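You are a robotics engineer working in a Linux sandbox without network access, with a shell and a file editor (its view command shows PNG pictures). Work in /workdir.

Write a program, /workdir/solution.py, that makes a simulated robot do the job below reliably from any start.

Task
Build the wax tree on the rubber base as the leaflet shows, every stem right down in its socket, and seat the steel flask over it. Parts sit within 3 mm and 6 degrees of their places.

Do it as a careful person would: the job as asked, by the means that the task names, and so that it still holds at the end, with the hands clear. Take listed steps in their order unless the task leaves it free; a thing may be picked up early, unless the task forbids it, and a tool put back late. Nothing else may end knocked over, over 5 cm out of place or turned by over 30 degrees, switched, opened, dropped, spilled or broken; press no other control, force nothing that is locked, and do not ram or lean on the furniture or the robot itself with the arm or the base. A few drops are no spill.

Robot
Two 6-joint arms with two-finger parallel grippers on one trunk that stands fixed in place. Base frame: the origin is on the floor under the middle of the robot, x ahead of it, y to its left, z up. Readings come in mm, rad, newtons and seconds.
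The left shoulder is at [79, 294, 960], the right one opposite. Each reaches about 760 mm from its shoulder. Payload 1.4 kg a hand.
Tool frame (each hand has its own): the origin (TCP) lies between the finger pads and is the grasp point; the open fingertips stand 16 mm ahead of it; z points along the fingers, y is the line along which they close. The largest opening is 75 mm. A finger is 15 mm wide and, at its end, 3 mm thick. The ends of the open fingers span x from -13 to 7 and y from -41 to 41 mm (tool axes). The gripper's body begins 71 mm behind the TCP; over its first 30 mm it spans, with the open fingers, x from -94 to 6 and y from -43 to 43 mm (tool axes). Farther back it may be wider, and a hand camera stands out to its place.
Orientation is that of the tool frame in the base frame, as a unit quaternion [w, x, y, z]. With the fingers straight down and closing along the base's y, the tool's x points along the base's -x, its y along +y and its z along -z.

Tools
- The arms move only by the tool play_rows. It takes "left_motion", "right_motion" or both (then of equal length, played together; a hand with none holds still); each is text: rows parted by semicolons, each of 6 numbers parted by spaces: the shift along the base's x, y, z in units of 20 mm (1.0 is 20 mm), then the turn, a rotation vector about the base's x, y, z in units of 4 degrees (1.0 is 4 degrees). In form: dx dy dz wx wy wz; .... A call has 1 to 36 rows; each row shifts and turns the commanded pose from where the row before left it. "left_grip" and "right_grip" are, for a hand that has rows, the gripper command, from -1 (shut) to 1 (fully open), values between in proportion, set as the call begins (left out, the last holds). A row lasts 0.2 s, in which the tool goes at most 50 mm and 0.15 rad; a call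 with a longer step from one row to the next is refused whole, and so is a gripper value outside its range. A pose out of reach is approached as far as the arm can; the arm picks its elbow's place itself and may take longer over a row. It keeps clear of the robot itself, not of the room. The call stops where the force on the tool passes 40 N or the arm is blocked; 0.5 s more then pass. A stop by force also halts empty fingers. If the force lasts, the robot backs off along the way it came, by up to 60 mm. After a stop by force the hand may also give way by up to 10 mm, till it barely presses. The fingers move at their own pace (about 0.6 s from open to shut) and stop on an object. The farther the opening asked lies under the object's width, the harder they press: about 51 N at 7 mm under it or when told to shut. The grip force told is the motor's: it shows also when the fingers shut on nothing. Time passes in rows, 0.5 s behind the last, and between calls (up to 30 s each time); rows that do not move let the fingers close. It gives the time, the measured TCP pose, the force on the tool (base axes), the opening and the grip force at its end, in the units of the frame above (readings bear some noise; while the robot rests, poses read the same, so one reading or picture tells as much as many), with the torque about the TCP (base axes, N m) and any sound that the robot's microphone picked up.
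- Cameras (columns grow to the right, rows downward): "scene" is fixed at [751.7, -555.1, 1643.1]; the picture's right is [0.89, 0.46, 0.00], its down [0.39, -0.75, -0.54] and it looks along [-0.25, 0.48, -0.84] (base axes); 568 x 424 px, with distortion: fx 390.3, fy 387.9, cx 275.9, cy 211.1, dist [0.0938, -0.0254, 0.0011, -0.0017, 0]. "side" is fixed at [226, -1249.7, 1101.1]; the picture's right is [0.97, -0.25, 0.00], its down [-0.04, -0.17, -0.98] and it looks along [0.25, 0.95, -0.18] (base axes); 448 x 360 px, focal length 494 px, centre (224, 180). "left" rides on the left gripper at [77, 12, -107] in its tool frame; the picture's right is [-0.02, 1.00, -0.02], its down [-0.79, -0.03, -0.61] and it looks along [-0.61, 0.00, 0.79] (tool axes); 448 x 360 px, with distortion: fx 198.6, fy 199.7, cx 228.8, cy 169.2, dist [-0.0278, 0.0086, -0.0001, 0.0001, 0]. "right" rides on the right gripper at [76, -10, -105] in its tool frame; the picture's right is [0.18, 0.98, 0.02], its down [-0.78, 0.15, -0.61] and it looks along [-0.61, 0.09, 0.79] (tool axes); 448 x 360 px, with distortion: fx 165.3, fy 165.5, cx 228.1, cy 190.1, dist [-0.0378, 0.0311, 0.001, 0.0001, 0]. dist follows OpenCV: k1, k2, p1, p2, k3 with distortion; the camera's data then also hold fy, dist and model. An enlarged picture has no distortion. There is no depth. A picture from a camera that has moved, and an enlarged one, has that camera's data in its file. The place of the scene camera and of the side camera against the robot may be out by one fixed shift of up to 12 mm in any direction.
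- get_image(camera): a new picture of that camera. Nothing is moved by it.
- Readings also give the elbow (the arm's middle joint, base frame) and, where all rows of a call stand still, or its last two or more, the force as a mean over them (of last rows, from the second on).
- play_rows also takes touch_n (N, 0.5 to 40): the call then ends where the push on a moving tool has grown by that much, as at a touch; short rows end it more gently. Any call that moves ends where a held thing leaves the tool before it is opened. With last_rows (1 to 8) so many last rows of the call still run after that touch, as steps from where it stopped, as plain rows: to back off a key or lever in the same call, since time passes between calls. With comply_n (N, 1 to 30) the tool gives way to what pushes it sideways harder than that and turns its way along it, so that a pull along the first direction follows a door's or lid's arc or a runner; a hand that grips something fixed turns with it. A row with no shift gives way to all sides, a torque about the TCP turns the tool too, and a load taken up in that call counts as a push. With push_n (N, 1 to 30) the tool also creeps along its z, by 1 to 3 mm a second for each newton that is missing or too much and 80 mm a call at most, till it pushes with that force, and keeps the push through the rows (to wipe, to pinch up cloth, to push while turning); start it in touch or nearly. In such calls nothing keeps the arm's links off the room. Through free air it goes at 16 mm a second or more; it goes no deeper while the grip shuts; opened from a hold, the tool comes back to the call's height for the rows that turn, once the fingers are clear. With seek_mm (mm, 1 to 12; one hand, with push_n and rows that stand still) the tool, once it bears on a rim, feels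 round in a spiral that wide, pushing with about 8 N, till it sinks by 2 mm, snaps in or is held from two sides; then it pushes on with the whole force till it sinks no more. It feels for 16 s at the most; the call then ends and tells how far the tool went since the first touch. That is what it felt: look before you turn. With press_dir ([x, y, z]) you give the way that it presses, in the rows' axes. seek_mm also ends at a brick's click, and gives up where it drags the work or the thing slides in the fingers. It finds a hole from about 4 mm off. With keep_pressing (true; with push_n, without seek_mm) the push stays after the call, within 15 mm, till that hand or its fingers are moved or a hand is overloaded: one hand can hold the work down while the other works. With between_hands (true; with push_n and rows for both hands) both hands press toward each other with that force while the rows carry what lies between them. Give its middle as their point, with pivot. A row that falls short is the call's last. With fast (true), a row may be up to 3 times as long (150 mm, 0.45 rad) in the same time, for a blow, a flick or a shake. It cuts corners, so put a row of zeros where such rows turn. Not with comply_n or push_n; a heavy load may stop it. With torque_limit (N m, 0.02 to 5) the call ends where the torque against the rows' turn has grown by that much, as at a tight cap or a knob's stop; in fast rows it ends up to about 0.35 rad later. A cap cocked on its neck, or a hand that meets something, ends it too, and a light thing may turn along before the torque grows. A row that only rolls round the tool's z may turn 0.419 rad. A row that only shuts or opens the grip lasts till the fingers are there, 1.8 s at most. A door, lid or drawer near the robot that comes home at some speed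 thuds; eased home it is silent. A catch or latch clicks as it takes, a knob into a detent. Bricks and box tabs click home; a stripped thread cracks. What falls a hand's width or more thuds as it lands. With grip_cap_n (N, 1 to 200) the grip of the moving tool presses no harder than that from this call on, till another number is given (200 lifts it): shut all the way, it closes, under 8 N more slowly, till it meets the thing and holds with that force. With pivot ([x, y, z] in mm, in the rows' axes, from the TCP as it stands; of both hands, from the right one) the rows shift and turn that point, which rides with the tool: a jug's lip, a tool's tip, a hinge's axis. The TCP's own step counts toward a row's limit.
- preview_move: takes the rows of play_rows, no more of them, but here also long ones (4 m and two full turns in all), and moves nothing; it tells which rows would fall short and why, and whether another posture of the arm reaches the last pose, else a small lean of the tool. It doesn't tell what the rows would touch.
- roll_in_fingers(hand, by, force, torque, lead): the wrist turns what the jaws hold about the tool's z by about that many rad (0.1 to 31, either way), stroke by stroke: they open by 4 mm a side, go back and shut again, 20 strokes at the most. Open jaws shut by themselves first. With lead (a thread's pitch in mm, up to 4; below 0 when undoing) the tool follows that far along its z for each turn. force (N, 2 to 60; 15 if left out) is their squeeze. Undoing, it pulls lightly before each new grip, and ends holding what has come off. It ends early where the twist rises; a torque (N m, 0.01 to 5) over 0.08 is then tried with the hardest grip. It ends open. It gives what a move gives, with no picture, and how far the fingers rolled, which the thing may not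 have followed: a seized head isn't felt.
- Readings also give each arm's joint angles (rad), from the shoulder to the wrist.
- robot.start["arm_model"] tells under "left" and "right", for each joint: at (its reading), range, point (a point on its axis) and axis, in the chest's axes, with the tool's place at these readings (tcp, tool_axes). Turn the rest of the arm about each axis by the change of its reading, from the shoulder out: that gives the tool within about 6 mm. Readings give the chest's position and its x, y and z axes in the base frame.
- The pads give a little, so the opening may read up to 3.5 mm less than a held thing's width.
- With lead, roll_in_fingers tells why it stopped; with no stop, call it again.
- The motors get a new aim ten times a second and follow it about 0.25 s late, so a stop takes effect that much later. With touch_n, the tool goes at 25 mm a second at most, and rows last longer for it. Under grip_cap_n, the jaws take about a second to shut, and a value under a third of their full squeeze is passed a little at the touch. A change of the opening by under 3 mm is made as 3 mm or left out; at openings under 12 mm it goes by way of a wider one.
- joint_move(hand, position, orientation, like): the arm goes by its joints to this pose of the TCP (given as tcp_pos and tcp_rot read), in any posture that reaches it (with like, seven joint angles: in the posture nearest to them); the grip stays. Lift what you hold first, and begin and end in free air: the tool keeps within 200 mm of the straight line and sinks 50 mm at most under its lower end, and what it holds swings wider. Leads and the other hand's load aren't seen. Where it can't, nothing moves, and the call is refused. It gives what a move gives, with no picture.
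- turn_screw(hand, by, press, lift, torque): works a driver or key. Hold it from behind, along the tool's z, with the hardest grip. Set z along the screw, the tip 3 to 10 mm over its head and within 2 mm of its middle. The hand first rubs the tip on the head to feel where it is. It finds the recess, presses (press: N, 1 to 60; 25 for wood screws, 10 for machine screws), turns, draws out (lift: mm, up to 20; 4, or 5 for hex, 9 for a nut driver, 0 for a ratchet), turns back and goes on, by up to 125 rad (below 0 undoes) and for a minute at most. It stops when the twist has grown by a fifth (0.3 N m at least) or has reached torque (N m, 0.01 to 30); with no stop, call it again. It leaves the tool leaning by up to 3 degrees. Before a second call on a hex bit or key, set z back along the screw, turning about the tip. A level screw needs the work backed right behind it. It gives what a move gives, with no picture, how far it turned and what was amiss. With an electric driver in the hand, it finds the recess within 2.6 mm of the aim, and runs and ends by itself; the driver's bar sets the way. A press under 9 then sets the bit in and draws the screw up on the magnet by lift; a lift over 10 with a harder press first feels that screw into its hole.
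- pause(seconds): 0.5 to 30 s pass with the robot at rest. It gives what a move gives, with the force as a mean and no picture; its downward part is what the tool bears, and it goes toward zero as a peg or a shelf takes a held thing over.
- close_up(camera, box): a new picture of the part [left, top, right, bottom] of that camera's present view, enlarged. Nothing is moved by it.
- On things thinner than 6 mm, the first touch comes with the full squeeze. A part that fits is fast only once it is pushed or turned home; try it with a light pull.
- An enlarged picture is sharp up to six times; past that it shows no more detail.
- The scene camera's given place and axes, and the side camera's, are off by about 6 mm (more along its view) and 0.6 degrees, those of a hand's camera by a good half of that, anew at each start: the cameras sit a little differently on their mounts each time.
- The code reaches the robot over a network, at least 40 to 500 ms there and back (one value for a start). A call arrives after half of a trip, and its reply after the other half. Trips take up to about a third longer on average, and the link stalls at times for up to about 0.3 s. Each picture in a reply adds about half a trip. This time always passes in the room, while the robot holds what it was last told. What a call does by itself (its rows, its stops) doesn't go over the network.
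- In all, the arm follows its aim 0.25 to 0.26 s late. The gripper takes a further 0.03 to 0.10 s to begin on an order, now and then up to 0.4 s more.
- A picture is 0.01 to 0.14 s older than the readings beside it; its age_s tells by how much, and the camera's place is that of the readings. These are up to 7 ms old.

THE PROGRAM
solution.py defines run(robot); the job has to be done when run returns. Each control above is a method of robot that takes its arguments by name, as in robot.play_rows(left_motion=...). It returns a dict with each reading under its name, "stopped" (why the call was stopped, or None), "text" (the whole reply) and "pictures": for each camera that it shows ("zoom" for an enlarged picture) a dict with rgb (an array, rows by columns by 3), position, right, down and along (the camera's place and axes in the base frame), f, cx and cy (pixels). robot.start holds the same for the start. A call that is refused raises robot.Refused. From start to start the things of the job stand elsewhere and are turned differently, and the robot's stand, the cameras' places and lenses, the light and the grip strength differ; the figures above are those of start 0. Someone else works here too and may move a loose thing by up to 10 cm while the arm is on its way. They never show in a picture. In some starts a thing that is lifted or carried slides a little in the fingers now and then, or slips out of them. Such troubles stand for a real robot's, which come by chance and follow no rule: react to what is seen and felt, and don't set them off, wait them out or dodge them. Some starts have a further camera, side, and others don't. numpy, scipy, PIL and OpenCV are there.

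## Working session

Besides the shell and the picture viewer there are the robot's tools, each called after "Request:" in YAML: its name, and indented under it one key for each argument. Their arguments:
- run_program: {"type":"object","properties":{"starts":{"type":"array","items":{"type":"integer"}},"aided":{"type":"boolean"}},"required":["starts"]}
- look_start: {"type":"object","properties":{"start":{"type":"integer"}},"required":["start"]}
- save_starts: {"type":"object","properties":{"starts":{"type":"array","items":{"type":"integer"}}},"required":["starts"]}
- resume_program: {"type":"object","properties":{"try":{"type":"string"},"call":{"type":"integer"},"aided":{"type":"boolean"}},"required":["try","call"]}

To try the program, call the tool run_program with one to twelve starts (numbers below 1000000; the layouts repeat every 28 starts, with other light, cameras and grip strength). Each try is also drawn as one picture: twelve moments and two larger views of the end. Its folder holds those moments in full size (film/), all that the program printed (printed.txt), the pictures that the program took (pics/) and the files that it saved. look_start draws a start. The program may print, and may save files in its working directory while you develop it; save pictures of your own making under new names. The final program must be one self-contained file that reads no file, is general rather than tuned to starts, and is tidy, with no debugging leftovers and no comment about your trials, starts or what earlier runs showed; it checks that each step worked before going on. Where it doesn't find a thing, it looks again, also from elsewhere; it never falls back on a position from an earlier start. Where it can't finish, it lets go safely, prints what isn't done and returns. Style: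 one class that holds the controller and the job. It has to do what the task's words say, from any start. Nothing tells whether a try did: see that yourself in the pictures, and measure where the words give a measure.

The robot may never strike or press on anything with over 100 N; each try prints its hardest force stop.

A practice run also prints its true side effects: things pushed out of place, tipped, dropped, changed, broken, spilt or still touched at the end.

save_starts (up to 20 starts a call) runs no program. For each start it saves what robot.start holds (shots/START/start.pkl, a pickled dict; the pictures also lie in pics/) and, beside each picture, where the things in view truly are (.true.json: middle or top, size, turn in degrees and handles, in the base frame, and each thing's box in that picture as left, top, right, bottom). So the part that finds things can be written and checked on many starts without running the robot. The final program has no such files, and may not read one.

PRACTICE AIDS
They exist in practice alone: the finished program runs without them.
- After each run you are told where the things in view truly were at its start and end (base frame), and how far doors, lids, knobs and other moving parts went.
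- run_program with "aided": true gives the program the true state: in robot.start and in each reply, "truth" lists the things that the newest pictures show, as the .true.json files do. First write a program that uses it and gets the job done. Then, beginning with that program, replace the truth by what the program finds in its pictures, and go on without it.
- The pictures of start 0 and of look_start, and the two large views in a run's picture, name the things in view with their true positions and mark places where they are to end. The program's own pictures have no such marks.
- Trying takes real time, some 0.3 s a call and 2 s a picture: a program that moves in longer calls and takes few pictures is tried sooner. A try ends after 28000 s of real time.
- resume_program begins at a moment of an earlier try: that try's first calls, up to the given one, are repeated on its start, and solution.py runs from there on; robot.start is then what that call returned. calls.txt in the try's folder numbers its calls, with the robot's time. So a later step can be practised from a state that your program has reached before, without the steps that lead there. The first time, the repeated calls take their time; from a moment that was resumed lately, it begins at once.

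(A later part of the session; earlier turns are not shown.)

```bash
cd /workdir && cat src/d_arm.py src/e_belief.py
```

```text
# ---------------------------------------------------------------- the arms
# Joints are counted here as: heading, three pitches (down is positive), swing, roll; all 0 with the arm stretched ahead.

AXES = np.array([Z, Y, Y, Y, Z, X])
JOINT_OFFSET = np.array([0.012, 0.015, 0.015, 0.03, 0.03, 0.05])  # how far the joints may be from their readings
JOINT_DRIFT = np.array([0.002, 0.006, 0.006, 0.006, 0.006, 0.006])  # how much that changes over a radian of travel
JOINT_PLAY = np.array([0.003, 0.0015, 0.0015, 0.004, 0.005, 0.006])  # how much of it is new after each move
BALL = mesh(lathe([(0.5, -0.9), (1, -0.35), (1, 0.35), (0.5, 0.9)], 7))
PALM = np.array([(-94, -43, -101), (6, 43, -71)])
PALM_SHAPE = mesh(cuboid(*PALM))
PALM_STUDS = studs(PALM_SHAPE, 22)
FINGER_STUDS = np.vstack([points[(points[:, 2] > low) & (points[:, 2] <= high)] for points, low, high in
                          ((studs(fingers(20), 5), -2, 17), (studs(fingers(20), 10), -30, -2), (studs(fingers(20), 20), -72, -30))])
GRAZE = np.interp(np.r_[FINGER_STUDS[:, 2], PALM_STUDS[:, 2]], (-40, 5), (0, 4))  # fingertips may come nearer to the bench
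TRAVEL_PACE = 32.0
STANDOFF = 35.0
OPENING = 13.0


def describe_arm(name, start):
    """An arm's link lengths, joint limits and bulk, from the robot's own data."""
    model, moving = start["arm_model"][name], [0, 1, 3, 4, 5, 6]
    chest = start["chest position"][2] * Z
    points, axes = np.array(model["point"])[moving] + chest, unit(np.array(model["axis"])[moving])
    tool = pose(Rotation.from_matrix(np.transpose(model["tool_axes"])).as_matrix(), model["tcp"] + chest)
    wrist = points[5] + axes[5] * (axes[5] @ (points[4] - points[5]))
    foot = np.r_[points[0, :2], points[1, 2]]
    arm = Record(name=name, foot=foot, wrist=apply(inverse(tool), wrist),
                 lengths=np.linalg.norm(np.diff([foot, *points[1:4], wrist], axis=0), axis=1))
    arm.flange = turn(90 * DEG * Y) @ shift(-arm.wrist)
    q = joints(arm, tool)
    sign = np.sign(np.einsum("kij,kj,ki->k", links(arm, q)[:6, :3, :3], AXES, axes))
    arm.limits = np.sort(q + sign * (np.array(model["range"]).T - model["at"])[:, moving], axis=0)
    arm.mount = inverse(tool_pose(start, name)) @ camera_pose(start["pictures"][name])
    camera = apply(arm.mount, -14 * Z)
    balls = ([(1, x * X, 45) for x in np.linspace(0, arm.lengths[1], 6)]
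             + [(2, k * arm.lengths[2] * X + (1 - k) * 55 * Z, 36) for k in np.linspace(0, 1, 8)]
             + [(3, arm.lengths[3] * k * X + z * Z, 36) for k, z in ((0.5, 0), (1, 0), (1, 50))]
             + [(6, np.array([-44, 0, -125]), 33), (6, camera, 18)]
             + [(6, camera * [k, k, 1], 10) for k in (0, 0.2, 0.4, 0.6, 0.8)])
    arm.ball_links, arm.ball_points, arm.ball_radii = map(np.array, zip(*balls))
    return arm


def tool_pose(reply, name):
    return pose(Rotation.from_quat(np.roll(reply[f"{name}_tcp_rot"], -1)).as_matrix(), reply[f"{name}_tcp_pos"])


def camera_pose(picture):
    axes = np.transpose([picture["right"], picture["down"], picture["along"]])
    return pose(Rotation.from_matrix(axes).as_matrix(), picture["position"])


def links(arm, q):
    """The frames of the six joints and of the tool, for one posture or for many."""
    T, frames = np.eye(4), []
    for k, offset in enumerate([arm.foot, *np.outer(arm.lengths, X), 0 * X]):
        K, angle = np.pad(skew(AXES[k]), (0, 1)), q[..., k, None, None]
        T = T @ (shift(offset) + np.sin(angle) * K + (1 - np.cos(angle)) * (K @ K))
        frames.append(T)
    return np.stack(frames + [T @ arm.flange], axis=-3)


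def tool_at(arm, q):
    return links(arm, q)[..., 6, :, :]


def tool_motion(arm, q):
    """How the tool is nudged by each joint."""
    frames = links(arm, q)
    frames = inverse(frames[6]) @ frames[:6]
    axes = np.einsum("kij,kj->ki", frames[:, :3, :3], AXES)
    return np.c_[np.cross(frames[:, :3, 3], axes), axes].T


def bend(arm, out, up, pitch):
    """The three pitch joints that bring the fourth joint so far out and up from the shoulder."""
    upper, lower = arm.lengths[1:3]
    cosine = (out ** 2 + up ** 2 - upper ** 2 - lower ** 2) / (2 * upper * lower)
    elbow = np.arccos(np.clip(cosine, -1, 1)) - np.maximum(cosine - 1, 0)
    shoulder = np.arctan2(-up, out) - np.arctan2(lower * np.sin(elbow), upper + lower * np.cos(elbow))
    return shoulder, elbow, pitch - shoulder - elbow


def joints(arm, T):
    """The posture for one tool pose or for many. Out of reach, it lies outside the joints' limits."""
    x, y, z = np.moveaxis(T[..., :3, :3] @ arm.wrist + T[..., :3, 3] - arm.foot, -1, 0)
    heading = np.arctan2(y, x)
    c, s = np.cos(heading)[..., None], np.sin(heading)[..., None]
    ahead, aside, above = c * T[..., 0, :3] + s * T[..., 1, :3], c * T[..., 1, :3] - s * T[..., 0, :3], T[..., 2, :3]
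    pitch = np.arctan2(-above[..., 2], ahead[..., 2])
    top = np.sin(pitch)[..., None] * ahead + np.cos(pitch)[..., None] * above
    pitches = bend(arm, np.hypot(x, y) - arm.lengths[0] - arm.lengths[3] * np.cos(pitch), z + arm.lengths[3] * np.sin(pitch), pitch)
    return np.stack([heading, *pitches, np.arcsin(np.clip(aside[..., 2], -1, 1)), np.arctan2(top[..., 1], -top[..., 0])], axis=-1)


def leeway(arm, q):
    """How far (rad) a posture keeps from the joints' limits, from a stretched elbow and from a folded wrist."""
    return np.minimum(q - arm.limits[0] - [0, 0, 0.12, 0, 0.25, 0], arm.limits[1] - q - [0, 0, 0.3, 0, 0.25, 0]).min(-1)


def bulk(arm, q, narrow, wide):
    """The room that an arm takes in each of several postures while its fingers move between two openings."""
    frames = links(arm, np.atleast_2d(q))
    carriers = frames[:, arm.ball_links]
    balls = np.einsum("nkij,kj->nki", carriers[..., :3, :3], arm.ball_points) + carriers[..., :3, 3]
    narrow, wide = (np.broadcast_to(width, len(frames))[:, None] for width in (narrow, wide))
    return Record(T=frames[:, 6], balls=balls, radii=arm.ball_radii, narrow=narrow, wide=wide)


def hand_studs(body):
    """Points on the fingers and the palm."""
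    side = np.r_[np.sign(FINGER_STUDS[:, 1]), np.zeros(len(PALM_STUDS))]
    return apply(body.T, np.vstack([FINGER_STUDS, PALM_STUDS]) + (side * (body.wide / 2 - 10))[..., None] * Y)


def box_distance(dx, dy, dz):
    outside = np.sqrt(np.maximum(dx, 0) ** 2 + np.maximum(dy, 0) ** 2 + np.maximum(dz, 0) ** 2)
    return outside + np.minimum(np.maximum(np.maximum(dx, dy), dz), 0)


def hand_distance(body, points, which=slice(None)):
    """Distance of each point from the fingers and the palm, for each posture."""
    x, y, z = np.moveaxis(apply(inverse(body.T[which]), points), -1, 0)
    y, least, thickness = np.abs(y), np.interp(z, FINGER[:, 0], FINGER[:, 1]), np.interp(z, FINGER[:, 0], FINGER[:, 2])
    finger = box_distance(np.maximum(0.77 * (least - x), x - 7),
                          np.maximum(body.narrow[which] / 2 - y, y - body.wide[which] / 2 - thickness), np.maximum(z - 16, -71 - z))
    return np.minimum(finger, box_distance(*[np.maximum(low - v, v - high) for v, low, high in zip((x, y, z), *PALM)]))


def arm_distance(body, points):
    """Distance of the arm's links and of its camera from the nearest of some points, for each posture."""
    return (KDTree(points).query(body.balls, distance_upper_bound=120)[0] - body.radii).min(1)


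def arms_distance(body, rival):
    """Distance between an arm in each of its postures and the other arm in any of its postures."""
    centres, radii = rival.balls.reshape(-1, 3), np.tile(rival.radii, len(rival.balls))
    between_balls = np.linalg.norm(body.balls[:, :, None] - centres, axis=-1) - body.radii[:, None]
    return (np.minimum(between_balls.min(1), hand_distance(body, centres)) - radii).min(1)


def trunk_distance(body):
    """Distance of an arm's wrist and hand from the robot's trunk and from its own upper arm."""
    centres = np.concatenate([body.balls[:, 14:], apply(body.T, [(0, 0, -15), (-44, 0, -75)])], axis=1)
    beam = np.hypot(np.maximum(centres[..., 0] - 140, 0), np.maximum(centres[..., 2] - 900, 0))
    own = (np.linalg.norm(centres[:, :, None] - body.balls[:, None, :8], axis=-1) - body.radii[:8]).min(2)
    return (np.minimum(np.minimum(beam, own), centres[..., 0] - 50) - np.r_[body.radii[14:], 45, 70]).min(1)


def lookouts(arm, random):
    """Many postures from which an arm's camera might watch, with the camera's pose in each."""
    heading, out, up, pitch, swing, roll = random.uniform([-1.4, 80, -130, -0.3, -1.2, -1.9], [1.4, 480, 330, 2.1, 1.2, 1.9], (16000, 6)).T
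    q = np.stack([heading, *bend(arm, out, up, pitch), swing, roll], axis=-1)
    q = q[leeway(arm, q) > 0.12]
    q = q[trunk_distance(bulk(arm, q, 0, 75)) > 25]
    return Record(q=q, eye=tool_at(arm, q) @ arm.mount)


def raised(arm, q, height, drawn_in):
    """A posture with the tool lifted to at least some height and drawn toward the shoulder."""
    frames = links(arm, q)
    x, y, up = frames[3, :3, 3] - frames[1, :3, 3]
    up += max(height - frames[6, 2, 3], 0)
    longest = max(np.linalg.norm(frames[3, :3, 3] - frames[1, :3, 3]), 0.98 * arm.lengths[1:3].sum())
    out = min(max(np.hypot(x, y) - drawn_in, min(np.hypot(x, y), 150)), np.sqrt(max(longest ** 2 - up ** 2, 0)))
    return np.clip(np.r_[q[0], bend(arm, out, up, q[1:4].sum()), q[4:]], arm.limits[0] + 0.08, arm.limits[1] - 0.08)


def eased_path(arm, stops, pace):
    """Postures, one a row, that lead through some stops and slow down at each. pace is in mm a row."""
    path = [stops[0]]
    for a, b in itertools.pairwise(stops):
        poses = tool_at(arm, np.linspace(a, b, 9))
        length = 8 * max(max(distance, 280 * angle) for distance, angle in map(gap, poses, poses[1:]))
        share = np.linspace(0, 1, int(np.ceil(1.5 * (length - 0.1) / pace)) + 1)[1:, None]
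        path += list(a + (b - a) * share ** 2 * (3 - 2 * share))


def straight_path(arm, A, B, pace):
    """Postures, one a row, that take the tool straight from A to B."""
    distance, angle = gap(A, B)
    rows = int(max(distance, 150 * angle) / pace) + 1
    return joints(arm, np.array([between(A, B, (row + 1) / rows) for row in range(rows)]))


# ---------------------------------------------------------------- the bench

BENCH_HEIGHT = 740.0  # where the search for the bench's top begins
CELL = 5.0
BENCH_GRID = np.stack(np.meshgrid(np.arange(100, 1000, CELL), np.arange(-750, 750, CELL), [0.0], indexing="ij"), axis=-1)[:, :, 0]


def cells(points):
    """Index into the bench's maps for each point."""
    index = np.rint((points[..., :2] - BENCH_GRID[0, 0, :2]) / CELL).astype(int)
    return tuple(np.moveaxis(np.clip(index, 0, np.array(BENCH_GRID.shape[:2]) - 1), -1, 0))


# ---------------------------------------------------------------- the robot at work

class WaxTreeBuilder:
    """Builds the wax tree. One Kalman filter holds where the cameras, the hands and all parts are."""

    def __init__(self, robot):
        self.robot, self.frames, self.doubt = robot, [], np.zeros((0, 0))
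        self.random = np.random.default_rng(0)
        self.bench = self.add_frame(Record(), None, shift(BENCH_HEIGHT * Z), spread((0, 0, 30), (0.05, 0.05, 0)))
        self.arms = [self.add_arm(name) for name in ("left", "right")]
        self.arms[0].other, self.arms[1].other = self.arms[::-1]
        self.fixed_cameras = [self.add_camera(name, None, camera_pose(picture), spread(10, 0.6))
                              for name, picture in robot.start["pictures"].items() if name in ("scene", "side")]
        self.things = [self.add_frame(Record(kind=kind, found=False, fitted=False), self.bench, pose(), spread(0, 0)) for kind in PARTS]
        self.base = self.things[0]
        self.bare = np.zeros(BENCH_GRID.shape[:2], bool)
        self.clutter = np.zeros(self.bare.shape)
        self.empty_holders = []
        self.take_readings(robot.start)

    # ------------------------------------------------------------ what is where

    def add_frame(self, frame, parent, T, doubt):
        frame.parent, frame.T, frame.motion = parent, T, np.eye(6)
        frame.slot = slice(len(self.doubt), len(self.doubt) + len(doubt))
        self.doubt = block_diag(self.doubt, doubt)
        self.frames.append(frame)
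        return frame

    def add_camera(self, name, parent, T, doubt):
        return self.add_frame(Record(name=name, lens=lens_of(self.robot.start["pictures"][name])), parent, T, doubt)

    def add_arm(self, name):
        """An arm's joints differ from their readings by a slowly changing offset and by their play."""
        arm = describe_arm(name, self.robot.start)
        arm.sent = tool_pose(self.robot.start, name)
        arm.read = arm.goal = arm.home = joints(arm, arm.sent)
        arm.errors, arm.trim, arm.lead, arm.friction = np.zeros((2, 6)), np.zeros(6), np.zeros(6), np.zeros(6)
        arm.load, arm.opening = None, 75.0
        self.add_frame(arm, None, arm.sent, np.diag(np.r_[JOINT_OFFSET, JOINT_PLAY] ** 2))
        arm.camera = self.add_camera(name, arm, arm.mount, spread(3, 0.4))
        arm.lookouts = lookouts(arm, self.random)
        return arm

    def take_readings(self, reply):
        for arm in self.arms:
            read = joints(arm, tool_pose(reply, arm.name))
            moved = np.abs(read - arm.read)
            kept = np.r_[np.ones(6), np.full(6, np.exp(-moved.max() / 0.02))]
            arm.errors *= kept.reshape(2, 6)
            self.doubt[arm.slot] *= kept[:, None]
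            self.doubt[:, arm.slot] *= kept
            self.loosen(arm, np.diag(np.r_[JOINT_DRIFT ** 2 * moved.max(), JOINT_PLAY ** 2 * (1 - kept[6:] ** 2)]))
            arm.read, arm.width = read, reply[f"{arm.name}_gripper_width"]
            self.refresh(arm)

    def refresh(self, arm):
        arm.q = arm.read + arm.errors.sum(0)
        arm.T, arm.motion = tool_at(arm, arm.q), np.tile(tool_motion(arm, arm.q), 2)

    def world(self, frame):
        return frame.T if frame.parent is None else self.world(frame.parent) @ frame.T

    def sensitivity(self, frame):
        """How a frame is nudged by each entry of the filter's state."""
        J = np.zeros((6, len(self.doubt)))
        J[:, frame.slot] = frame.motion
        return J if frame.parent is None else J + adjoint(inverse(frame.T)) @ self.sensitivity(frame.parent)

    def relation(self, frame, to):
        T = inverse(self.world(to)) @ self.world(frame)
        return T, self.sensitivity(frame) - adjoint(inverse(T)) @ self.sensitivity(to)

    def loosen(self, frame, doubt):
        self.doubt[frame.slot, frame.slot] += doubt

    def attach(self, thing, parent):
        """From now on a thing moves with another frame."""
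        thing.T, J = self.relation(thing, parent)
        thing.parent = parent
        self.doubt[thing.slot] = J @ self.doubt
        self.doubt[:, thing.slot] = self.doubt @ J.T

    def assume(self, thing, parent, T, doubt):
        """Forgets where a thing was and starts from a guess."""
        thing.parent, thing.T = parent, T
        self.doubt[thing.slot] = self.doubt[:, thing.slot] = 0
        self.loosen(thing, doubt)

    def learn(self, J, doubt, fit):
        """Takes a fit into the filter. J and doubt belong to the fitted pose."""
        cross = self.doubt @ J.T
        change = cross @ np.linalg.solve(doubt, fit.twist)
        self.doubt -= cross @ np.linalg.solve(np.eye(6) + fit.info @ doubt, fit.info) @ cross.T
        self.doubt = (self.doubt + self.doubt.T) / 2
        for frame in self.frames:
            if hasattr(frame, "errors"):
                frame.errors += change[frame.slot].reshape(2, 6)
                self.refresh(frame)
            else:
                frame.T = nudge(frame.T, change[frame.slot])

    def surface(self, thing):
        return apply(self.world(thing), thing.kind.studs)

    def middle(self, thing):
        return apply(self.world(thing), thing.kind.shape.middle)

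    def known(self, *but):
        return [thing for thing in self.things if thing.found and not any(thing is other for other in but)]
```

```bash
cd /workdir && cat src/f_look.py src/g_move.py src/h_hand.py
```

```text
    # ------------------------------------------------------------ looking

    def photograph(self, camera, box, scale=1):
        reply = self.robot.close_up(camera=camera.name, box=[round(edge) for edge in box])
        return view_of(reply["pictures"]["zoom"], camera, scale)

    def zoom_on(self, camera, points, margin):
        """An enlarged picture of some points with a margin (mm) round them, or None if the camera misses them."""
        lens, seen = camera.lens, apply(inverse(self.world(camera)), points)
        seen = seen[in_view(lens, seen)]
        if len(seen) <= len(points) / 2:
            return None
        uv = pixels(lens, seen)
        size = np.ptp(uv, axis=0) + 2 * margin * lens.f / seen[:, 2].mean()
        half = np.clip((size / lens.size).max(), 1 / 6, 1) * lens.size / 2
        centre = np.clip((uv.min(0) + uv.max(0)) / 2, half, lens.size - half)
        return self.photograph(camera, np.r_[centre - half, centre + half])

    def scenery(self, arms):
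        """The parts, their holders and these arms."""
        items = [prop(thing.kind.shape, self.world(thing), thing.kind.colour, thing) for thing in self.known()]
        items += [self.holder_at(thing.rest, self.world(thing)) for thing in self.known() if thing.parent is self.bench and thing.rest.holder]
        return items + [item for arm in arms for item in self.arm_scenery(arm, arm.q, arm.width)]

    def arm_scenery(self, arm, q, width):
        body = bulk(arm, q, 0, 0)
        return ([prop(fingers(width), body.T[0], "black", arm), prop(PALM_SHAPE, body.T[0], "black")]
                + [prop(BALL, pose(radius * np.eye(3), centre), "black") for centre, radius in zip(body.balls[0], body.radii)])

    def holder_at(self, rest, T):
        return prop(holder(rest.holder), self.bench.T @ shift(T[:3, 3] * [1, 1, 0]))

    def measure(self, view, frame, kind, slack=0.12):
        """Fits a shape where it is expected in a picture and learns from that. Tells whether it was there."""
        guess, J = self.relation(frame, view.camera)
        ray = np.r_[guess[:3, 3] @ guess[:3, :3], 0, 0, 0]
        doubt = J @ self.doubt @ J.T + spread(slack, 30 * slack / kind.shape.radius) + np.outer(ray, ray) * 0.004 ** 2
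        others = occluders([item for item in self.scenery(self.arms) if item.owner is not frame], self.world(view.camera),
                           apply(self.world(frame), kind.shape.middle), kind.shape.radius + 5, kind.colour)
        fit = search_pose(view, kind, [guess], doubt, others)
        if fit and fit.quality < 0.75:
            fits = [fit_pose(view, kind, guess, doubt, others, twist) for twist in (fit.twist, 0 * fit.twist)]
            fit = max(filter(None, fits + [fit]), key=lambda fit: fit.quality)
        self.last_fit, self.last_doubt = fit, doubt  # DEV
        if not fit or fit.quality < 0.6 or fit.support < 30 or fit.twist @ np.linalg.solve(doubt, fit.twist) > 50:
            return False
        self.learn(J, doubt, fit)
        return True

    def look(self, camera, things):
        """Takes one picture of some things and tells for each whether it was seen where expected."""
        doubts = [J[:3] @ self.doubt @ J[:3].T for _, J in (self.relation(thing, camera) for thing in things)]
        view = self.zoom_on(camera, np.vstack([self.surface(thing) for thing in things]), 5 + 1.5 * np.sqrt(max(map(np.trace, doubts))))
        return np.array([bool(view) and self.measure(view, thing, thing.kind) for thing in things])

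    def look_at_fingers(self, camera, arm):
        shape = fingers(arm.width)
        view = self.zoom_on(camera, apply(arm.T, shape.points[shape.points[:, 2] > -30]), 15)
        return bool(view) and self.measure(view, arm, Record(shape=shape, colour="black"), 0.5)

    # ------------------------------------------------------------ searching the bench

    def missing(self, kind):
        return [thing for thing in self.things if thing.kind is kind and not thing.found]

    def on_bench(self, view, uv, height):
        """Where the rays through some pixels come to a height over the bench."""
        eye = self.world(view.camera)
        ways = rays(view, uv) @ eye[:3, :3].T
        return eye[:3, 3] + ways * (self.bench.T[2, 3] + height - eye[2, 3]) / np.minimum(ways[:, 2:], -1e-3)

    def within_reach(self, points):
        distance = np.min([np.linalg.norm((points - arm.foot)[..., :2], axis=-1) for arm in self.arms], axis=0)
        return (distance < 820) & (points[..., 0] > 150) & (np.abs(points[..., 1]) < 620)

    def spot_by_outline(self, view, kind):
        """Pixels where a picture looks most like a big round part on the bench."""
        back, found, spots = inverse(self.world(view.camera)), [], []
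        for place in BENCH_GRID[::14, ::14][self.within_reach(BENCH_GRID[::14, ::14])]:
            guess = back @ self.bench.T @ shift(place)
            if in_view(view, apply(guess, kind.shape.middle)):
                match, twist = slide_outline(view, kind, guess, spread((30, 30, 5), 0))
                found.append((match, pixels(view, apply(nudge(guess, twist), kind.shape.middle))))
        for match, uv in sorted(found, key=lambda item: -item[0]):
            if match > 0.12 and all(np.linalg.norm(uv - other) > 25 for other in spots):
                spots.append(uv)
        return spots[:3]

    def spot_by_colour(self, view, kind):
        """Pixels where a picture has a patch of a part's colour and size that nothing known explains."""
        back, spots = inverse(self.world(view.camera)), []
        mask = cv2.morphologyEx((tint(view, kind.colour) > 0).astype(np.uint8), cv2.MORPH_CLOSE, np.ones((3, 3)))
        for thing in self.known():
            seen = apply(back, self.surface(thing))
            if thing.kind.colour in (kind.colour, "purple") and seen[:, 2].min() > 30:
                hull = cv2.convexHull(np.rint(pixels(view, seen)).astype(np.int32))
                cv2.polylines(cv2.fillConvexPoly(mask, hull, 0), [hull], True, 0, 3)
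        for *corner, width, height, area in cv2.connectedComponentsWithStats(mask)[2][1:]:
            uv = np.add(corner, [width / 2, height / 2])
            place = self.on_bench(view, uv, kind.shape.radius)[0]
            scale = apply(back, place)[2] / view.f
            if self.within_reach(place) and 0.65 < np.hypot(width, height) * scale / kind.shape.radius < 4 and area * scale ** 2 > 25:
                spots.append(uv)
        return spots

    def identify(self, view, kind, places):
        """Checks in a close picture whether a missing part is there, and takes it into the filter if so.

        places tells where its middle would be for each of its ways to rest.
        """
        eye, fits = self.world(view.camera), []
        others = occluders(self.scenery(self.arms), eye, places[0], kind.shape.radius + 15, kind.colour)
        for rest, place in zip(kind.rests, places):
            poses = [turn(yaw * Z) @ rest.T for yaw in np.arange(0, 6.2 / (len(kind.twins) if abs(rest.T[2, 2]) > 0.9 else 1), 18 * DEG)]
            poses = [inverse(eye) @ shift(place - apply(T, rest.seen.shape.middle)) @ T for T in poses]
            doubt = rest.doubt * np.outer(*2 * [[0, 0, 0, 1, 1, 1]]) + spread(np.sqrt(self.doubt[2, 2] + 40), 1)
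            fits.append((search_pose(view, rest.seen, poses, doubt, others), rest))
        fit, rest = max(fits, key=lambda pair: pair[0].quality if pair[0] else 0)
        self.last_fit = fit  # DEV
        if not fit or fit.quality < 0.72:
            return False
        thing, T = self.missing(kind)[0], inverse(self.bench.T) @ eye @ fit.T @ inverse(rest.T)
        self.assume(thing, self.bench, shift(T[:3, 3] * [1, 1, 0]) @ turn(np.arctan2(T[1, 0], T[0, 0]) * Z) @ rest.T, rest.doubt)
        if all(np.linalg.norm(self.middle(other) - self.middle(thing)) > 15 for other in self.known()):
            thing.rest, thing.found = rest, True
            thing.found = self.measure(view, thing, kind)
        return thing.found

    def scan(self, camera):
        """Searches all that a camera sees for the parts that are missing."""
        size, tried = camera.lens.size, []

        def follow_up(view, kind, spots):
            for uv in spots:
                places = [self.on_bench(view, uv, apply(rest.T, rest.seen.shape.middle)[2])[0] for rest in kind.rests]
                if self.missing(kind) and all(kind is not other or np.linalg.norm(places[0] - there) > 8 for other, there in tried):
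                    tried.append((kind, places[0]))
                    close = self.zoom_on(camera, places, kind.shape.radius + 12)
                    if close:
                        self.identify(close, kind, places)

        whole = self.photograph(camera, np.r_[0, 0, size], 2)
        for kind in (BASE, FLASK):
            if self.missing(kind):
                follow_up(whole, kind, self.spot_by_outline(whole, kind))
        for corner in sorted(itertools.product((0, 0.3, 0.6), repeat=2), key=lambda corner: -corner.count(0.3)):
            kinds = [kind for kind in (*TIERS, HUB, SPRUE) if self.missing(kind)]
            probes = size * (corner + np.array(list(itertools.product((0.05, 0.2, 0.35), repeat=2))))
            if kinds and self.within_reach(self.on_bench(whole, 2 * probes, 0)).any():
                tile = self.photograph(camera, np.r_[size * corner, size * corner + 0.4 * size])
                for kind in kinds:
                    follow_up(tile, kind, self.spot_by_colour(tile, kind))
        return whole

    def get_bearings(self, camera, count):
        """Ties a camera to the bench by a few parts that it sees, big ones first."""
        back = inverse(self.world(camera))
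        things = [thing for thing in self.known() if thing.parent is self.bench and in_view(camera.lens, apply(back, self.middle(thing)), 0.05)]
        for thing in things[:3 * count]:
            count -= count > 0 and self.look(camera, [thing])[0]

    # ------------------------------------------------------------ keeping clear

    def obstacles(self, *but):
        """Points on all that stands on the bench, part by part."""
        return [self.surface(thing) for thing in self.known(*but, *[arm.load for arm in self.arms])] + self.empty_holders

    def headroom(self, points, tallest):
        """Height of points over the bench, or over what may stand on it, taken to be at most so tall."""
        return points[..., 2] - self.bench.T[2, 3] - np.minimum(self.clutter[cells(points)], tallest)

    def clearance(self, body, obstacles, rival=None):
        """For each posture of an arm: its distance from what is known, and how deep it dips into what is not."""
        hand = hand_studs(body)
        room = np.minimum((self.headroom(hand, RACK_HEIGHT) + GRAZE).min(1), (self.headroom(body.balls, RACK_HEIGHT) - body.radii).min(1) - 3)
        room = np.minimum(room, trunk_distance(body))
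        if rival:
            room = np.minimum(room, arms_distance(body, rival) - 10)
            obstacles = obstacles + list(hand_studs(rival))
        for points in obstacles:
            middle = points.mean(0)
            near = hand_distance(body, [middle])[:, 0] < np.linalg.norm(points - middle, axis=1).max() + np.where(room > 0, 30, -np.inf)
            room[near] = np.minimum(room[near], hand_distance(body, points, near).min(1))
        if obstacles:
            room = np.minimum(room, arm_distance(body, np.vstack(obstacles)) - 5)
        dip = np.maximum(-self.headroom(hand[:, GRAZE == 0], np.inf).min(1), (body.radii - self.headroom(body.balls, np.inf)).max(1))
        return room, np.maximum(dip, 0)

    def route(self, arm, q, rival=None):
        """A clear path to a posture, or None."""
        obstacles, best = self.obstacles(), (np.inf, None)
        nearest = KDTree(np.vstack(obstacles + (list(hand_studs(rival)) if rival else []) + [np.zeros(3)]))
        for height, drawn_in in itertools.product((0, 70, 120, 180, 250, 330), (0, 90, 250)):
            if drawn_in and best[0] < 25:
                continue
            ends = [arm.goal, q]
            path = eased_path(arm, [ends[0], *[raised(arm, end, self.bench.T[2, 3] + height, drawn_in) for end in ends], ends[1]], TRAVEL_PACE)
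            body = bulk(arm, path, 0, arm.width)
            room, dip = self.clearance(body, obstacles, rival)
            low = apply(body.T @ arm.load.T, arm.load.kind.studs) if arm.load else apply(body.T, [16 * Z])
            if arm.load:
                room = np.minimum(room, np.minimum(nearest.query(low, distance_upper_bound=40)[0] - 4, self.headroom(low, RACK_HEIGHT)).min(1))
            dip = np.maximum(dip, -self.headroom(low, np.inf).min(1))
            cost = 0.1 * len(path) + np.sum(np.maximum(1 - room / 28, 0) ** 2) * 8 + dip.sum() / 40
            if room.min() > min(8, room[0] - 1.5, room[-1] - 1.5) and cost < best[0]:
                best = cost, path
        return best[1]

    # ------------------------------------------------------------ moving

    def play(self, arm, aims, **options):
        """Sends postures as rows. The robot rounds each row, so the sum of what was sent is kept."""
        for first in range(0, len(aims), 36):
            rows = []
            for T in tool_at(arm, np.array(aims[first:first + 36])):
                step, spin = np.round(T[:3, 3] - arm.sent[:3, 3], 1), np.round(rotvec(T @ inverse(arm.sent)), 3)
                arm.sent = pose((turn(spin) @ arm.sent)[:3, :3], arm.sent[:3, 3] + step)
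                rows.append(" ".join(f"{value:.6f}" for value in np.r_[step / 20, spin / (4 * DEG)]))
            reply = self.robot.play_rows(**{f"{arm.name}_motion": ";".join(rows)}, **options)
            self.take_readings(reply)
            self.reply = reply  # DEV
            if reply["stopped"]:
                raise RuntimeError(f"the {arm.name} arm was stopped: {reply['stopped']}")

    def follow(self, arm, postures, **options):
        """Moves through postures, one a row, leading each joint by as much as its friction holds it back."""
        aims = []
        for q in postures:
            arm.lead, arm.goal = np.clip(arm.lead + 4 * (q - arm.goal), -arm.friction, arm.friction), q
            aims.append(q + arm.lead + arm.trim)
        self.play(arm, aims + aims[-1:], **options)

    def slide(self, arm, T, pace=4.0):
        self.follow(arm, straight_path(arm, tool_at(arm, arm.goal), T, pace))

    def set_opening(self, arm, width):
        self.follow(arm, [arm.goal], **{f"{arm.name}_grip": float(np.clip(width / 37.5 - 1, -1, 1))})

    def measure_friction(self, arm):
        """Comes to one posture from both sides: half the difference is what each joint's friction holds back."""
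        centre, stops = arm.goal, []
        for side in (1, -1, 1, -1):
            self.follow(arm, [centre + side * share * np.array([0.05, -0.05, 0.06, -0.06, -0.06, 0.06]) for share in (0.5, 1, 1, *np.linspace(1, 0, 8))])
            stops.append(side * arm.read)
        arm.friction = np.abs(np.mean(stops, axis=0))

    def take_post(self, arm, focus, rival, groups=(), scenery=(), across=None):
        """Moves an empty hand, clear of the other arm, to where its camera has a good view of a point.

        Each group of points should show among the scenery, best when seen along the direction across.
        """
        q, eye = np.vstack([arm.goal, arm.lookouts.q]), np.concatenate([[self.world(arm.camera)], arm.lookouts.eye])
        seen = apply(inverse(eye), focus + 30 * np.vstack([np.eye(3), -np.eye(3)]))
        own = np.vstack([apply(inverse(arm.mount), shape.points)[shape.faces] for shape in (fingers(arm.width), fingers(0), PALM_SHAPE)])
        sees = in_view(arm.camera.lens, seen, 0.03).all(1)
        sees[sees] = (first_hits(own, seen[sees].reshape(-1, 3)).reshape(-1, 6) == 0).all(1)
        sight = eye[:, :3, 3] - focus
        cost = np.abs(np.linalg.norm(sight, axis=1) - 190) / 130 + 12 * ~sees + 0.5 * np.abs(q - arm.goal) @ [1, 1, 0.6, 0.3, 0.3, 0.2]
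        cost += 4 * (1 - np.abs(unit(sight) @ (Z if across is None else across)))
        cost[0] -= 1
        shortlist = np.r_[np.argsort(cost)[:250], np.argsort(cost)[250::40]]
        room, dip = self.clearance(bulk(arm, q[shortlist], 0, 75), self.obstacles(), rival)
        shortlist, cost = shortlist[room > 25], (cost[shortlist] + dip / 5 + 30 / np.maximum(room, 1))[room > 25]
        for points in groups:
            cost += 5 * (1 - visible_share(points, eye[shortlist, :3, 3], scenery))
        for index in shortlist[np.argsort(cost)[:6]]:
            if index == 0:
                return
            path = self.route(arm, q[index], bulk(arm.other, arm.other.q, 0, arm.other.width))
            if path is not None:
                arm.trim = -arm.errors[0]
                return self.follow(arm, path)
        raise RuntimeError(f"the {arm.name} arm finds no way to make room")

    # ------------------------------------------------------------ choosing grips

    def grip_costs(self, arm, T, grips, lift, obstacles, allowed=True):
        """What each grip costs on a part at T: coming or going with open fingers, and holding it lifted."""
        tools = T @ grips.T
        stages = joints(arm, np.array([tools, tools @ shift(-STANDOFF * Z), shift(lift) @ tools]))
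        spare = leeway(arm, stages).min(0)
        cost = np.where(allowed & (spare > 0.05), 0.15 / np.maximum(spare, 0.05), np.inf)
        for q, weight in zip(stages, (8, 5, 3)):
            live = np.isfinite(cost)
            if live.any():
                room, dip = self.clearance(bulk(arm, q[live], grips.width[live], grips.width[live] + OPENING), obstacles)
                cost[live] += np.where(room > 2, weight / np.clip(room, 2, 25), np.inf) + dip / 25
        return cost

    # ------------------------------------------------------------ taking and letting go

    def arrive(self, arm, poses, focus, watched, across):
        """Takes a hand to the first of the poses that it will work in, and posts the other hand to watch.

        watched lists parts and where they will be.
        """
        postures = joints(arm, np.array(poses))
        path = self.route(arm, postures[0])
        if path is None:
            raise RuntimeError(f"no clear way for the {arm.name} arm")
        scenery = [item for item in self.scenery([]) if np.linalg.norm(item.middle - focus) < item.radius + 2.5 * item.radius + 20 and item.owner is not arm.load]
        scenery += self.arm_scenery(arm, postures[-1], arm.width) + [prop(thing.kind.shape, T) for thing, T in watched if thing is arm.load]
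        groups = []
        for thing, T in watched:
            points = apply(T, thing.kind.studs)
            groups.append(points[np.argsort(np.linalg.norm(points - focus, axis=1))[:96:8]])
        self.take_post(arm.other, focus, bulk(arm, np.vstack([path[::3], postures]), 0, arm.width), groups, scenery, across)
        path = self.route(arm, postures[0], bulk(arm.other, arm.other.q, 0, arm.other.width))
        arm.trim = -arm.errors[0]
        self.follow(arm, path)

    def observe(self, arm, things):
        """Looks at things with both hands' cameras. Tells for each how many saw it where expected."""
        return sum(self.look(camera, things).astype(int) for camera in (arm.camera, arm.other.camera))

    def come_again(self, arm, T, way, gain):
        """Backs off by way and comes to T anew, making up for a share of what the joints missed last time."""
        arm.trim = arm.trim + gain * (arm.goal - arm.q)
        back = straight_path(arm, tool_at(arm, arm.goal), shift(way) @ T, 4)
        self.follow(arm, [*back, back[-1], *straight_path(arm, shift(way) @ T, T, 1.8)])

    def pick(self, arm, thing, grip, width):
        T = self.world(thing) @ grip
        self.set_opening(arm, width + OPENING)
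        self.arrive(arm, [T @ shift(-STANDOFF * Z), T], apply(T, 10 * Z), [(thing, self.world(thing))], T[:3, 1])
        if not self.observe(arm, [thing]).all():
            raise RuntimeError(f"the {thing.kind.name} is not where it was")
        for attempt in range(6):
            T = self.world(thing) @ grip
            self.come_again(arm, T, -12 * T[:3, 2], 0.6 if attempt else 1)
            self.observe(arm, [thing])
            miss = difference(self.world(thing) @ grip @ shift(10 * Z), arm.T @ shift(10 * Z))
            log("  dock", miss[:3], miss[3:] / DEG)  # DEV
            if np.all(np.abs(miss[:3]) < np.array([1.5, 2.0, 1.2]) * (1 + 0.15 * attempt)):
                break
        self.set_opening(arm, 0)
        self.attach(thing, arm)
        arm.load = thing
        self.loosen(thing, spread(1.5, 4))
        log("  closed", arm.width, self.reply[f"{arm.name}_gripper_force"])  # DEV
```

```bash
cd /workdir && cat dev/debug.py dev/xs.py dev/x3.py dev/film.py dev/lib.py mk.sh lg.sh; ls runs
```

```text
# ================= DEV harness
import pickle, time, traceback, os
np.set_printoptions(precision=2, suppress=True, linewidth=220)
LOG = open('log.txt', 'w')
def log(*a): print(*a, file=LOG, flush=True)
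def draw(view, fits, k=1):
    im = cv2.resize((255*(view.rgb[..., ::-1]/255)**.75).astype(np.uint8), None, fx=k, fy=k, interpolation=cv2.INTER_CUBIC)
    for f in fits:
        if f is None: continue
        for p, g, o in zip(pixels(view, apply(f.T, f.edge.local)), f.good, f.edge.outline):
            cv2.circle(im, tuple(np.round((p+.5)*k-.5).astype(int).tolist()), 0 if g else 1, ((0, 255, 255) if o else (255, 255, 0)) if g else (255, 0, 255), -1)
    return im
class Tap:
    def __init__(s, robot): s.r = robot; s.start = robot.start; s.Refused = robot.Refused; s.n = 0; s.tape = []; s.wait = 0
    def __getattr__(s, name):
        def call(**k):
            s.n += 1; t = time.time()
            try: r = getattr(s.r, name)(**k)
            except s.Refused as e:
                s.tape.append((name, k, str(e))); log(f'[{s.n}] refused', name, e); raise
            finally: s.wait += time.time()-t
            s.tape.append((name, k, {a: ({c: {x: y for x, y in p.items() if x != 'rgb'} for c, p in b.items()} if a == 'pictures' else b) for a, b in r.items() if a != 'text'}))
            if r.get('stopped') or 'sound' in r['text'] or 'heard' in r['text']: log(f'[{s.n}] !!', [l for l in r['text'].split('\n') if not l.startswith(('left_', 'right_', 'chest', 'clock'))])
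            return r
        return call
class Dbg(WaxTreeBuilder):
    def __init__(s, robot):
        s.film = {}; s.meas = []; super().__init__(robot)
    def keep(s, view, tag):
        view.fits = getattr(view, 'fits', [])+[s.last_fit]; view.tags = getattr(view, 'tags', [])+[tag]
        s.film[view.n] = (view.camera.name+' '+' '.join(view.tags), cv2.imencode('.jpg', draw(view, view.fits), [1, 88])[1].tobytes())
    def photograph(s, *a, **k):
        v = super().photograph(*a, **k); v.n = s.robot.n; return v
    def measure(s, view, frame, kind, *a, **k):
        ok = super().measure(view, frame, kind, *a, **k); f = s.last_fit; name = getattr(kind, 'name', 'fingers')[:6]
        if ok: s.meas.append((view.n, view.camera.name, name, f.T, f.info, {a.name: a.read for a in s.arms}, frame.parent is s.bench, s.world(frame), getattr(frame, 'name', '')))
        t = f'{name} '+(f'q{f.quality:.2f} n{f.support} m{f.twist@np.linalg.solve(s.last_doubt, f.twist):.0f}' if f else '-')+('' if ok else ' NO')
        log(f'      [{view.n}] {view.camera.name} {t}', np.r_[f.twist[:3], f.twist[3:]/DEG].round(1) if f else ''); s.keep(view, t); return ok
    def identify(s, view, kind, places):
        ok = super().identify(view, kind, places); f = s.last_fit
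        log(f'    [{view.n}] identify', view.camera.name, kind.name, places[0].round(), f and round(f.quality, 2), ok)
        if not hasattr(view, 'fits'): s.keep(view, f'?{kind.name[:6]} {f and round(f.quality, 2)}')
        return ok
def run(robot):
    tap = Tap(robot); t0 = time.time(); b = Dbg(tap)
    try: main(b)
    except Exception: log(traceback.format_exc()); print(traceback.format_exc()[-600:])
    finally:
        print(f'calls {tap.n} time {time.time()-t0:.0f} wait {tap.wait:.0f}')
        pickle.dump(b.film, open('film.pkl', 'wb')); pickle.dump(b.meas, open('meas.pkl', 'wb')); pickle.dump((robot.start, tap.tape), open('tape.pkl', 'wb'))
def survey(b):
    for cam in sorted(b.fixed_cameras,key=lambda c:c.name):
        b.get_bearings(cam,3); b.scan(cam)
    for a in b.arms:
        b.look_at_fingers(a.camera,a); b.get_bearings(a.camera,3); b.measure_friction(a); b.set_opening(a,20); b.look_at_fingers(a.camera,a)
        log(a.name,'friction',a.friction*1e3,'err',a.errors[0]*1e3,difference(a.mount,a.camera.T))
    for a in b.arms:
        for d in (unit(np.array([1,1,1.])),unit(np.array([-1,1,1.])),unit(np.array([-1,-1,1.]))):
            b.take_post(a,b.middle(b.base),bulk(a.other,a.other.q,0,75),across=d); b.get_bearings(a.camera,4); b.look_at_fingers(a.camera,a.other)
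            log(a.name,'err',a.errors[0]*1e3,difference(a.mount,a.camera.T),b.bench.T[2,3])
        b.follow(a,b.route(a,a.home,bulk(a.other,a.other.q,0,75)))
    print('bench',b.bench.T[2,3],'missing',[t.kind.name for t in b.things if not t.found])
def survey(b):
    for cam in sorted(b.fixed_cameras,key=lambda c:c.name):
        b.get_bearings(cam,3); b.scan(cam)
    for a in b.arms:
        b.look_at_fingers(a.camera,a); b.get_bearings(a.camera,3); b.measure_friction(a); b.set_opening(a,20); b.look_at_fingers(a.camera,a)
        log(a.name,'friction',a.friction*1e3,'err',a.errors[0]*1e3,difference(a.mount,a.camera.T))
    for a in b.arms:
        for d in (unit(np.array([1,1,1.])),unit(np.array([-1,1,1.])),unit(np.array([-1,-1,1.]))):
            b.take_post(a,b.middle(b.base),bulk(a.other,a.other.q,0,75),across=d); b.get_bearings(a.camera,4); b.look_at_fingers(a.camera,a.other)
            log(a.name,'err',a.errors[0]*1e3,difference(a.mount,a.camera.T),b.bench.T[2,3])
        b.follow(a,b.route(a,a.home,bulk(a.other,a.other.q,0,75)))
    print('bench',b.bench.T[2,3],'missing',[t.kind.name for t in b.things if not t.found])
def carry(b,kind,parent,seats,depth,over=(0,6,12)):
    best=(np.inf,)
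    for thing in [t for t in b.known() if t.kind is kind and not t.fitted]:
      for a in b.arms:
        g=kind.grips; ob=b.obstacles(thing); c=g.cost+b.grip_costs(a,b.world(thing),g,30*Z,ob)
        for seat in seats:
            T=b.world(parent)@seat; d=c+b.grip_costs(a,T,g,(depth+20)*T[:3,2],ob,np.isfinite(c))
            if d.min()<best[0]: best=(d.min(),thing,a,seat,d.argmin())
    cost,thing,a,seat,i=best; log('CARRY',kind.name,a.name,cost,g.width[i],inverse(g.T[i])[:3,2:].T.ravel())
    b.pick(a,thing,g.T[i],g.width[i]); b.observe(a,[thing]); b.slide(a,shift(35*Z)@tool_at(a,a.goal),3); b.loosen(thing,spread(.5,2)); b.observe(a,[thing])
    log('  in hand',difference(inverse(g.T[i]),thing.T)*[1,1,1,57,57,57])
    tool=lambda h: b.world(parent)@seat@shift(h*Z)@inverse(thing.T)
    tip=getattr(kind,'tip',0*Z); T=b.world(parent)@seat@shift(depth*Z); focus=apply(T,tip)
    b.arrive(a,[tool(depth+25),tool(0),tool(depth)],focus,[(thing,T),(parent,b.world(parent))],unit(np.cross(T[:3,2],(tool(depth)@a.mount)[:3,3]-focus)))
    def state(tag,touch=False):
        if touch: b.loosen(thing,spread(.3,1.5)); b.loosen(b.base,spread((.5,.5,.1),.3)); b.loosen(parent,spread(.1,.5))
        n=b.observe(a,[parent,thing]); e=difference(b.world(parent)@seat@shift(tip),b.world(thing)@shift(tip))
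        log(f' {tag} [{b.robot.n}] seen',n,'tip',e[:3],'ang',e[3:]/DEG,'F',b.reply[a.name+'_ft_force'],'lag',((joints(a,a.sent)-a.read)*1e3).round()); return e
    state('standoff')
    for attempt in range(14):
        b.come_again(a,tool(depth+1.5),12*T[:3,2],.5 if attempt else 1); e=state('hover')
        if np.hypot(*e[:2])>1.1: continue
        b.slide(a,tool(depth-4),1.8); e=state('enter',True)
        if e[2]<depth-1.5:
            for o in over: b.slide(a,tool(-o),2.5); e=state(f'push{o}',True)
            break
        b.slide(a,tool(depth+3),3); a.trim-=.5*(a.goal-a.q)
    b.set_opening(a,a.width+OPENING); b.attach(thing,parent); a.load=None; thing.fitted=True; b.loosen(thing,spread(.5,1.5))
    b.slide(a,a.T@shift(-STANDOFF*Z),3); b.loosen(thing,spread(2,2)); state('released',True); log('  rel',difference(pose(),thing.T)*[1,1,1,57,57,57])
    return thing
def main(b):
    survey(b)
    s=carry(b,SPRUE,b.base,shift(8*Z)@SPRUE.twins,14)
    z=s.T[2,3]
    h=carry(b,HUB,s,shift((22-z)*Z)@HUB.twins,121+z-22)
    for k,kind in enumerate((BAND,SOLITAIRE,BAND,SOLITAIRE)):
        try: carry(b,kind,h,SOCKETS[k]@shift(-kind.tip-8*Z)@kind.twins,8)
        except ValueError: log('no plan',k)
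import sys,pickle,cv2,numpy as np,glob
sys.path.insert(0,'/workdir/dev')
# film.py RUN cols scale a-b c d-e
d=sorted(glob.glob(f'/workdir/runs/*{sys.argv[1]}'))[-1]; F=pickle.load(open(d+'/film.pkl','rb')); cols=int(sys.argv[2]); k=float(sys.argv[3]); sel=[]
for a in sys.argv[4:]:
    r=[int(x) for x in a.split('-')]; sel+=[n for n in sorted(F) if r[0]<=n<=r[-1]]
W,H=int(448*k),int(360*k); out=np.zeros((H*((len(sel)+cols-1)//cols),W*cols,3),np.uint8)
for i,n in enumerate(sel):
    im=cv2.imdecode(np.frombuffer(F[n][1],np.uint8),1); s=min(W/im.shape[1],H/im.shape[0]); im=cv2.resize(im,None,fx=s,fy=s,interpolation=cv2.INTER_AREA if s<1 else cv2.INTER_CUBIC)[:H,:W].copy()
    t=f'{n} {F[n][0]}'; m=int(W/7)
    for j in range(0,len(t),m):
        for c,w in(((0,0,0),2),((255,255,255),1)): cv2.putText(im,t[j:j+m],(2,11+12*(j//m)),0,.38,c,w,cv2.LINE_AA)
    out[i//cols*H:i//cols*H+im.shape[0],i%cols*W:i%cols*W+im.shape[1]]=im
cv2.imwrite('/workdir/v/a.png',out); print(d,len(sel))
import sys,pickle,time,os; sys.path.insert(0,'/workdir/dev')
from mont import mont
for f in('a_geom','b_kinds','c_vision','d_arm'): exec(compile(open(f'/workdir/src/{f}.py').read(),f,'exec'))
np.set_printoptions(precision=2,suppress=True,linewidth=200)
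def mkview(p):
    return Record(image=cv2.GaussianBlur(p['rgb'].astype(np.float32),(0,0),.7),rgb=p['rgb'],f=p['f'],centre=np.array([p['cx'],p['cy']])-.5,size=np.array(p['rgb'].shape[1::-1]),tints={},fields={},T=camera_pose(p))
def draw(view,fits,k=2,crop=True):
    im=cv2.resize((255*(view.rgb[...,::-1]/255)**.75).astype(np.uint8),None,fx=k,fy=k,interpolation=cv2.INTER_CUBIC); U=[]
    for f in fits:
        if f is None: continue
        uv=pixels(view,apply(f.T,f.edge.local)); U.append(uv)
        for p,g,o in zip(uv,f.good,f.edge.outline): cv2.circle(im,tuple(np.round((p+.5)*k-.5).astype(int).tolist()),1,((0,255,255) if o else (255,255,0)) if g else (255,0,255),-1)
    if crop and U:
        U=np.vstack(U)*k; c=(U.min(0)+U.max(0))/2; r=(U.max(0)-U.min(0)).max()/2+12
        im=cv2.resize(cv2.getRectSubPix(im,(int(2*r),)*2,tuple(map(float,c))),(300,300),interpolation=cv2.INTER_AREA)
    return im
#!/bin/sh
cat src/[a-y]_*.py dev/debug.py dev/$1.py > solution.py && python3 -m py_compile solution.py
#!/bin/sh
# lg.sh RUN [from to] : log without measurement lines (or with, in a call range)
d=$(ls -d runs/*$1 | tail -1)
if [ -z "$2" ]; then grep -v '^    ' $d/log.txt; else awk -v a=$2 -v b=$3 'match($0,/\[[0-9]+\]/){n=substr($0,RSTART+1,RLENGTH-2)+0} n>=a&&n<=b' $d/log.txt; fi | sed 's/  */ /g; s/\[ /[/g; s/\.\([] ]\)/\1/g' | cut -c1-170
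002_start0
004_start5
005_start4
006_start9
007_start9
008_start9
009_start9
010_start3
010_start9
011_start4
011_start9
012_start2
013_start20
014_start20
014_start27
014_start7
015_start8
016_start8
```

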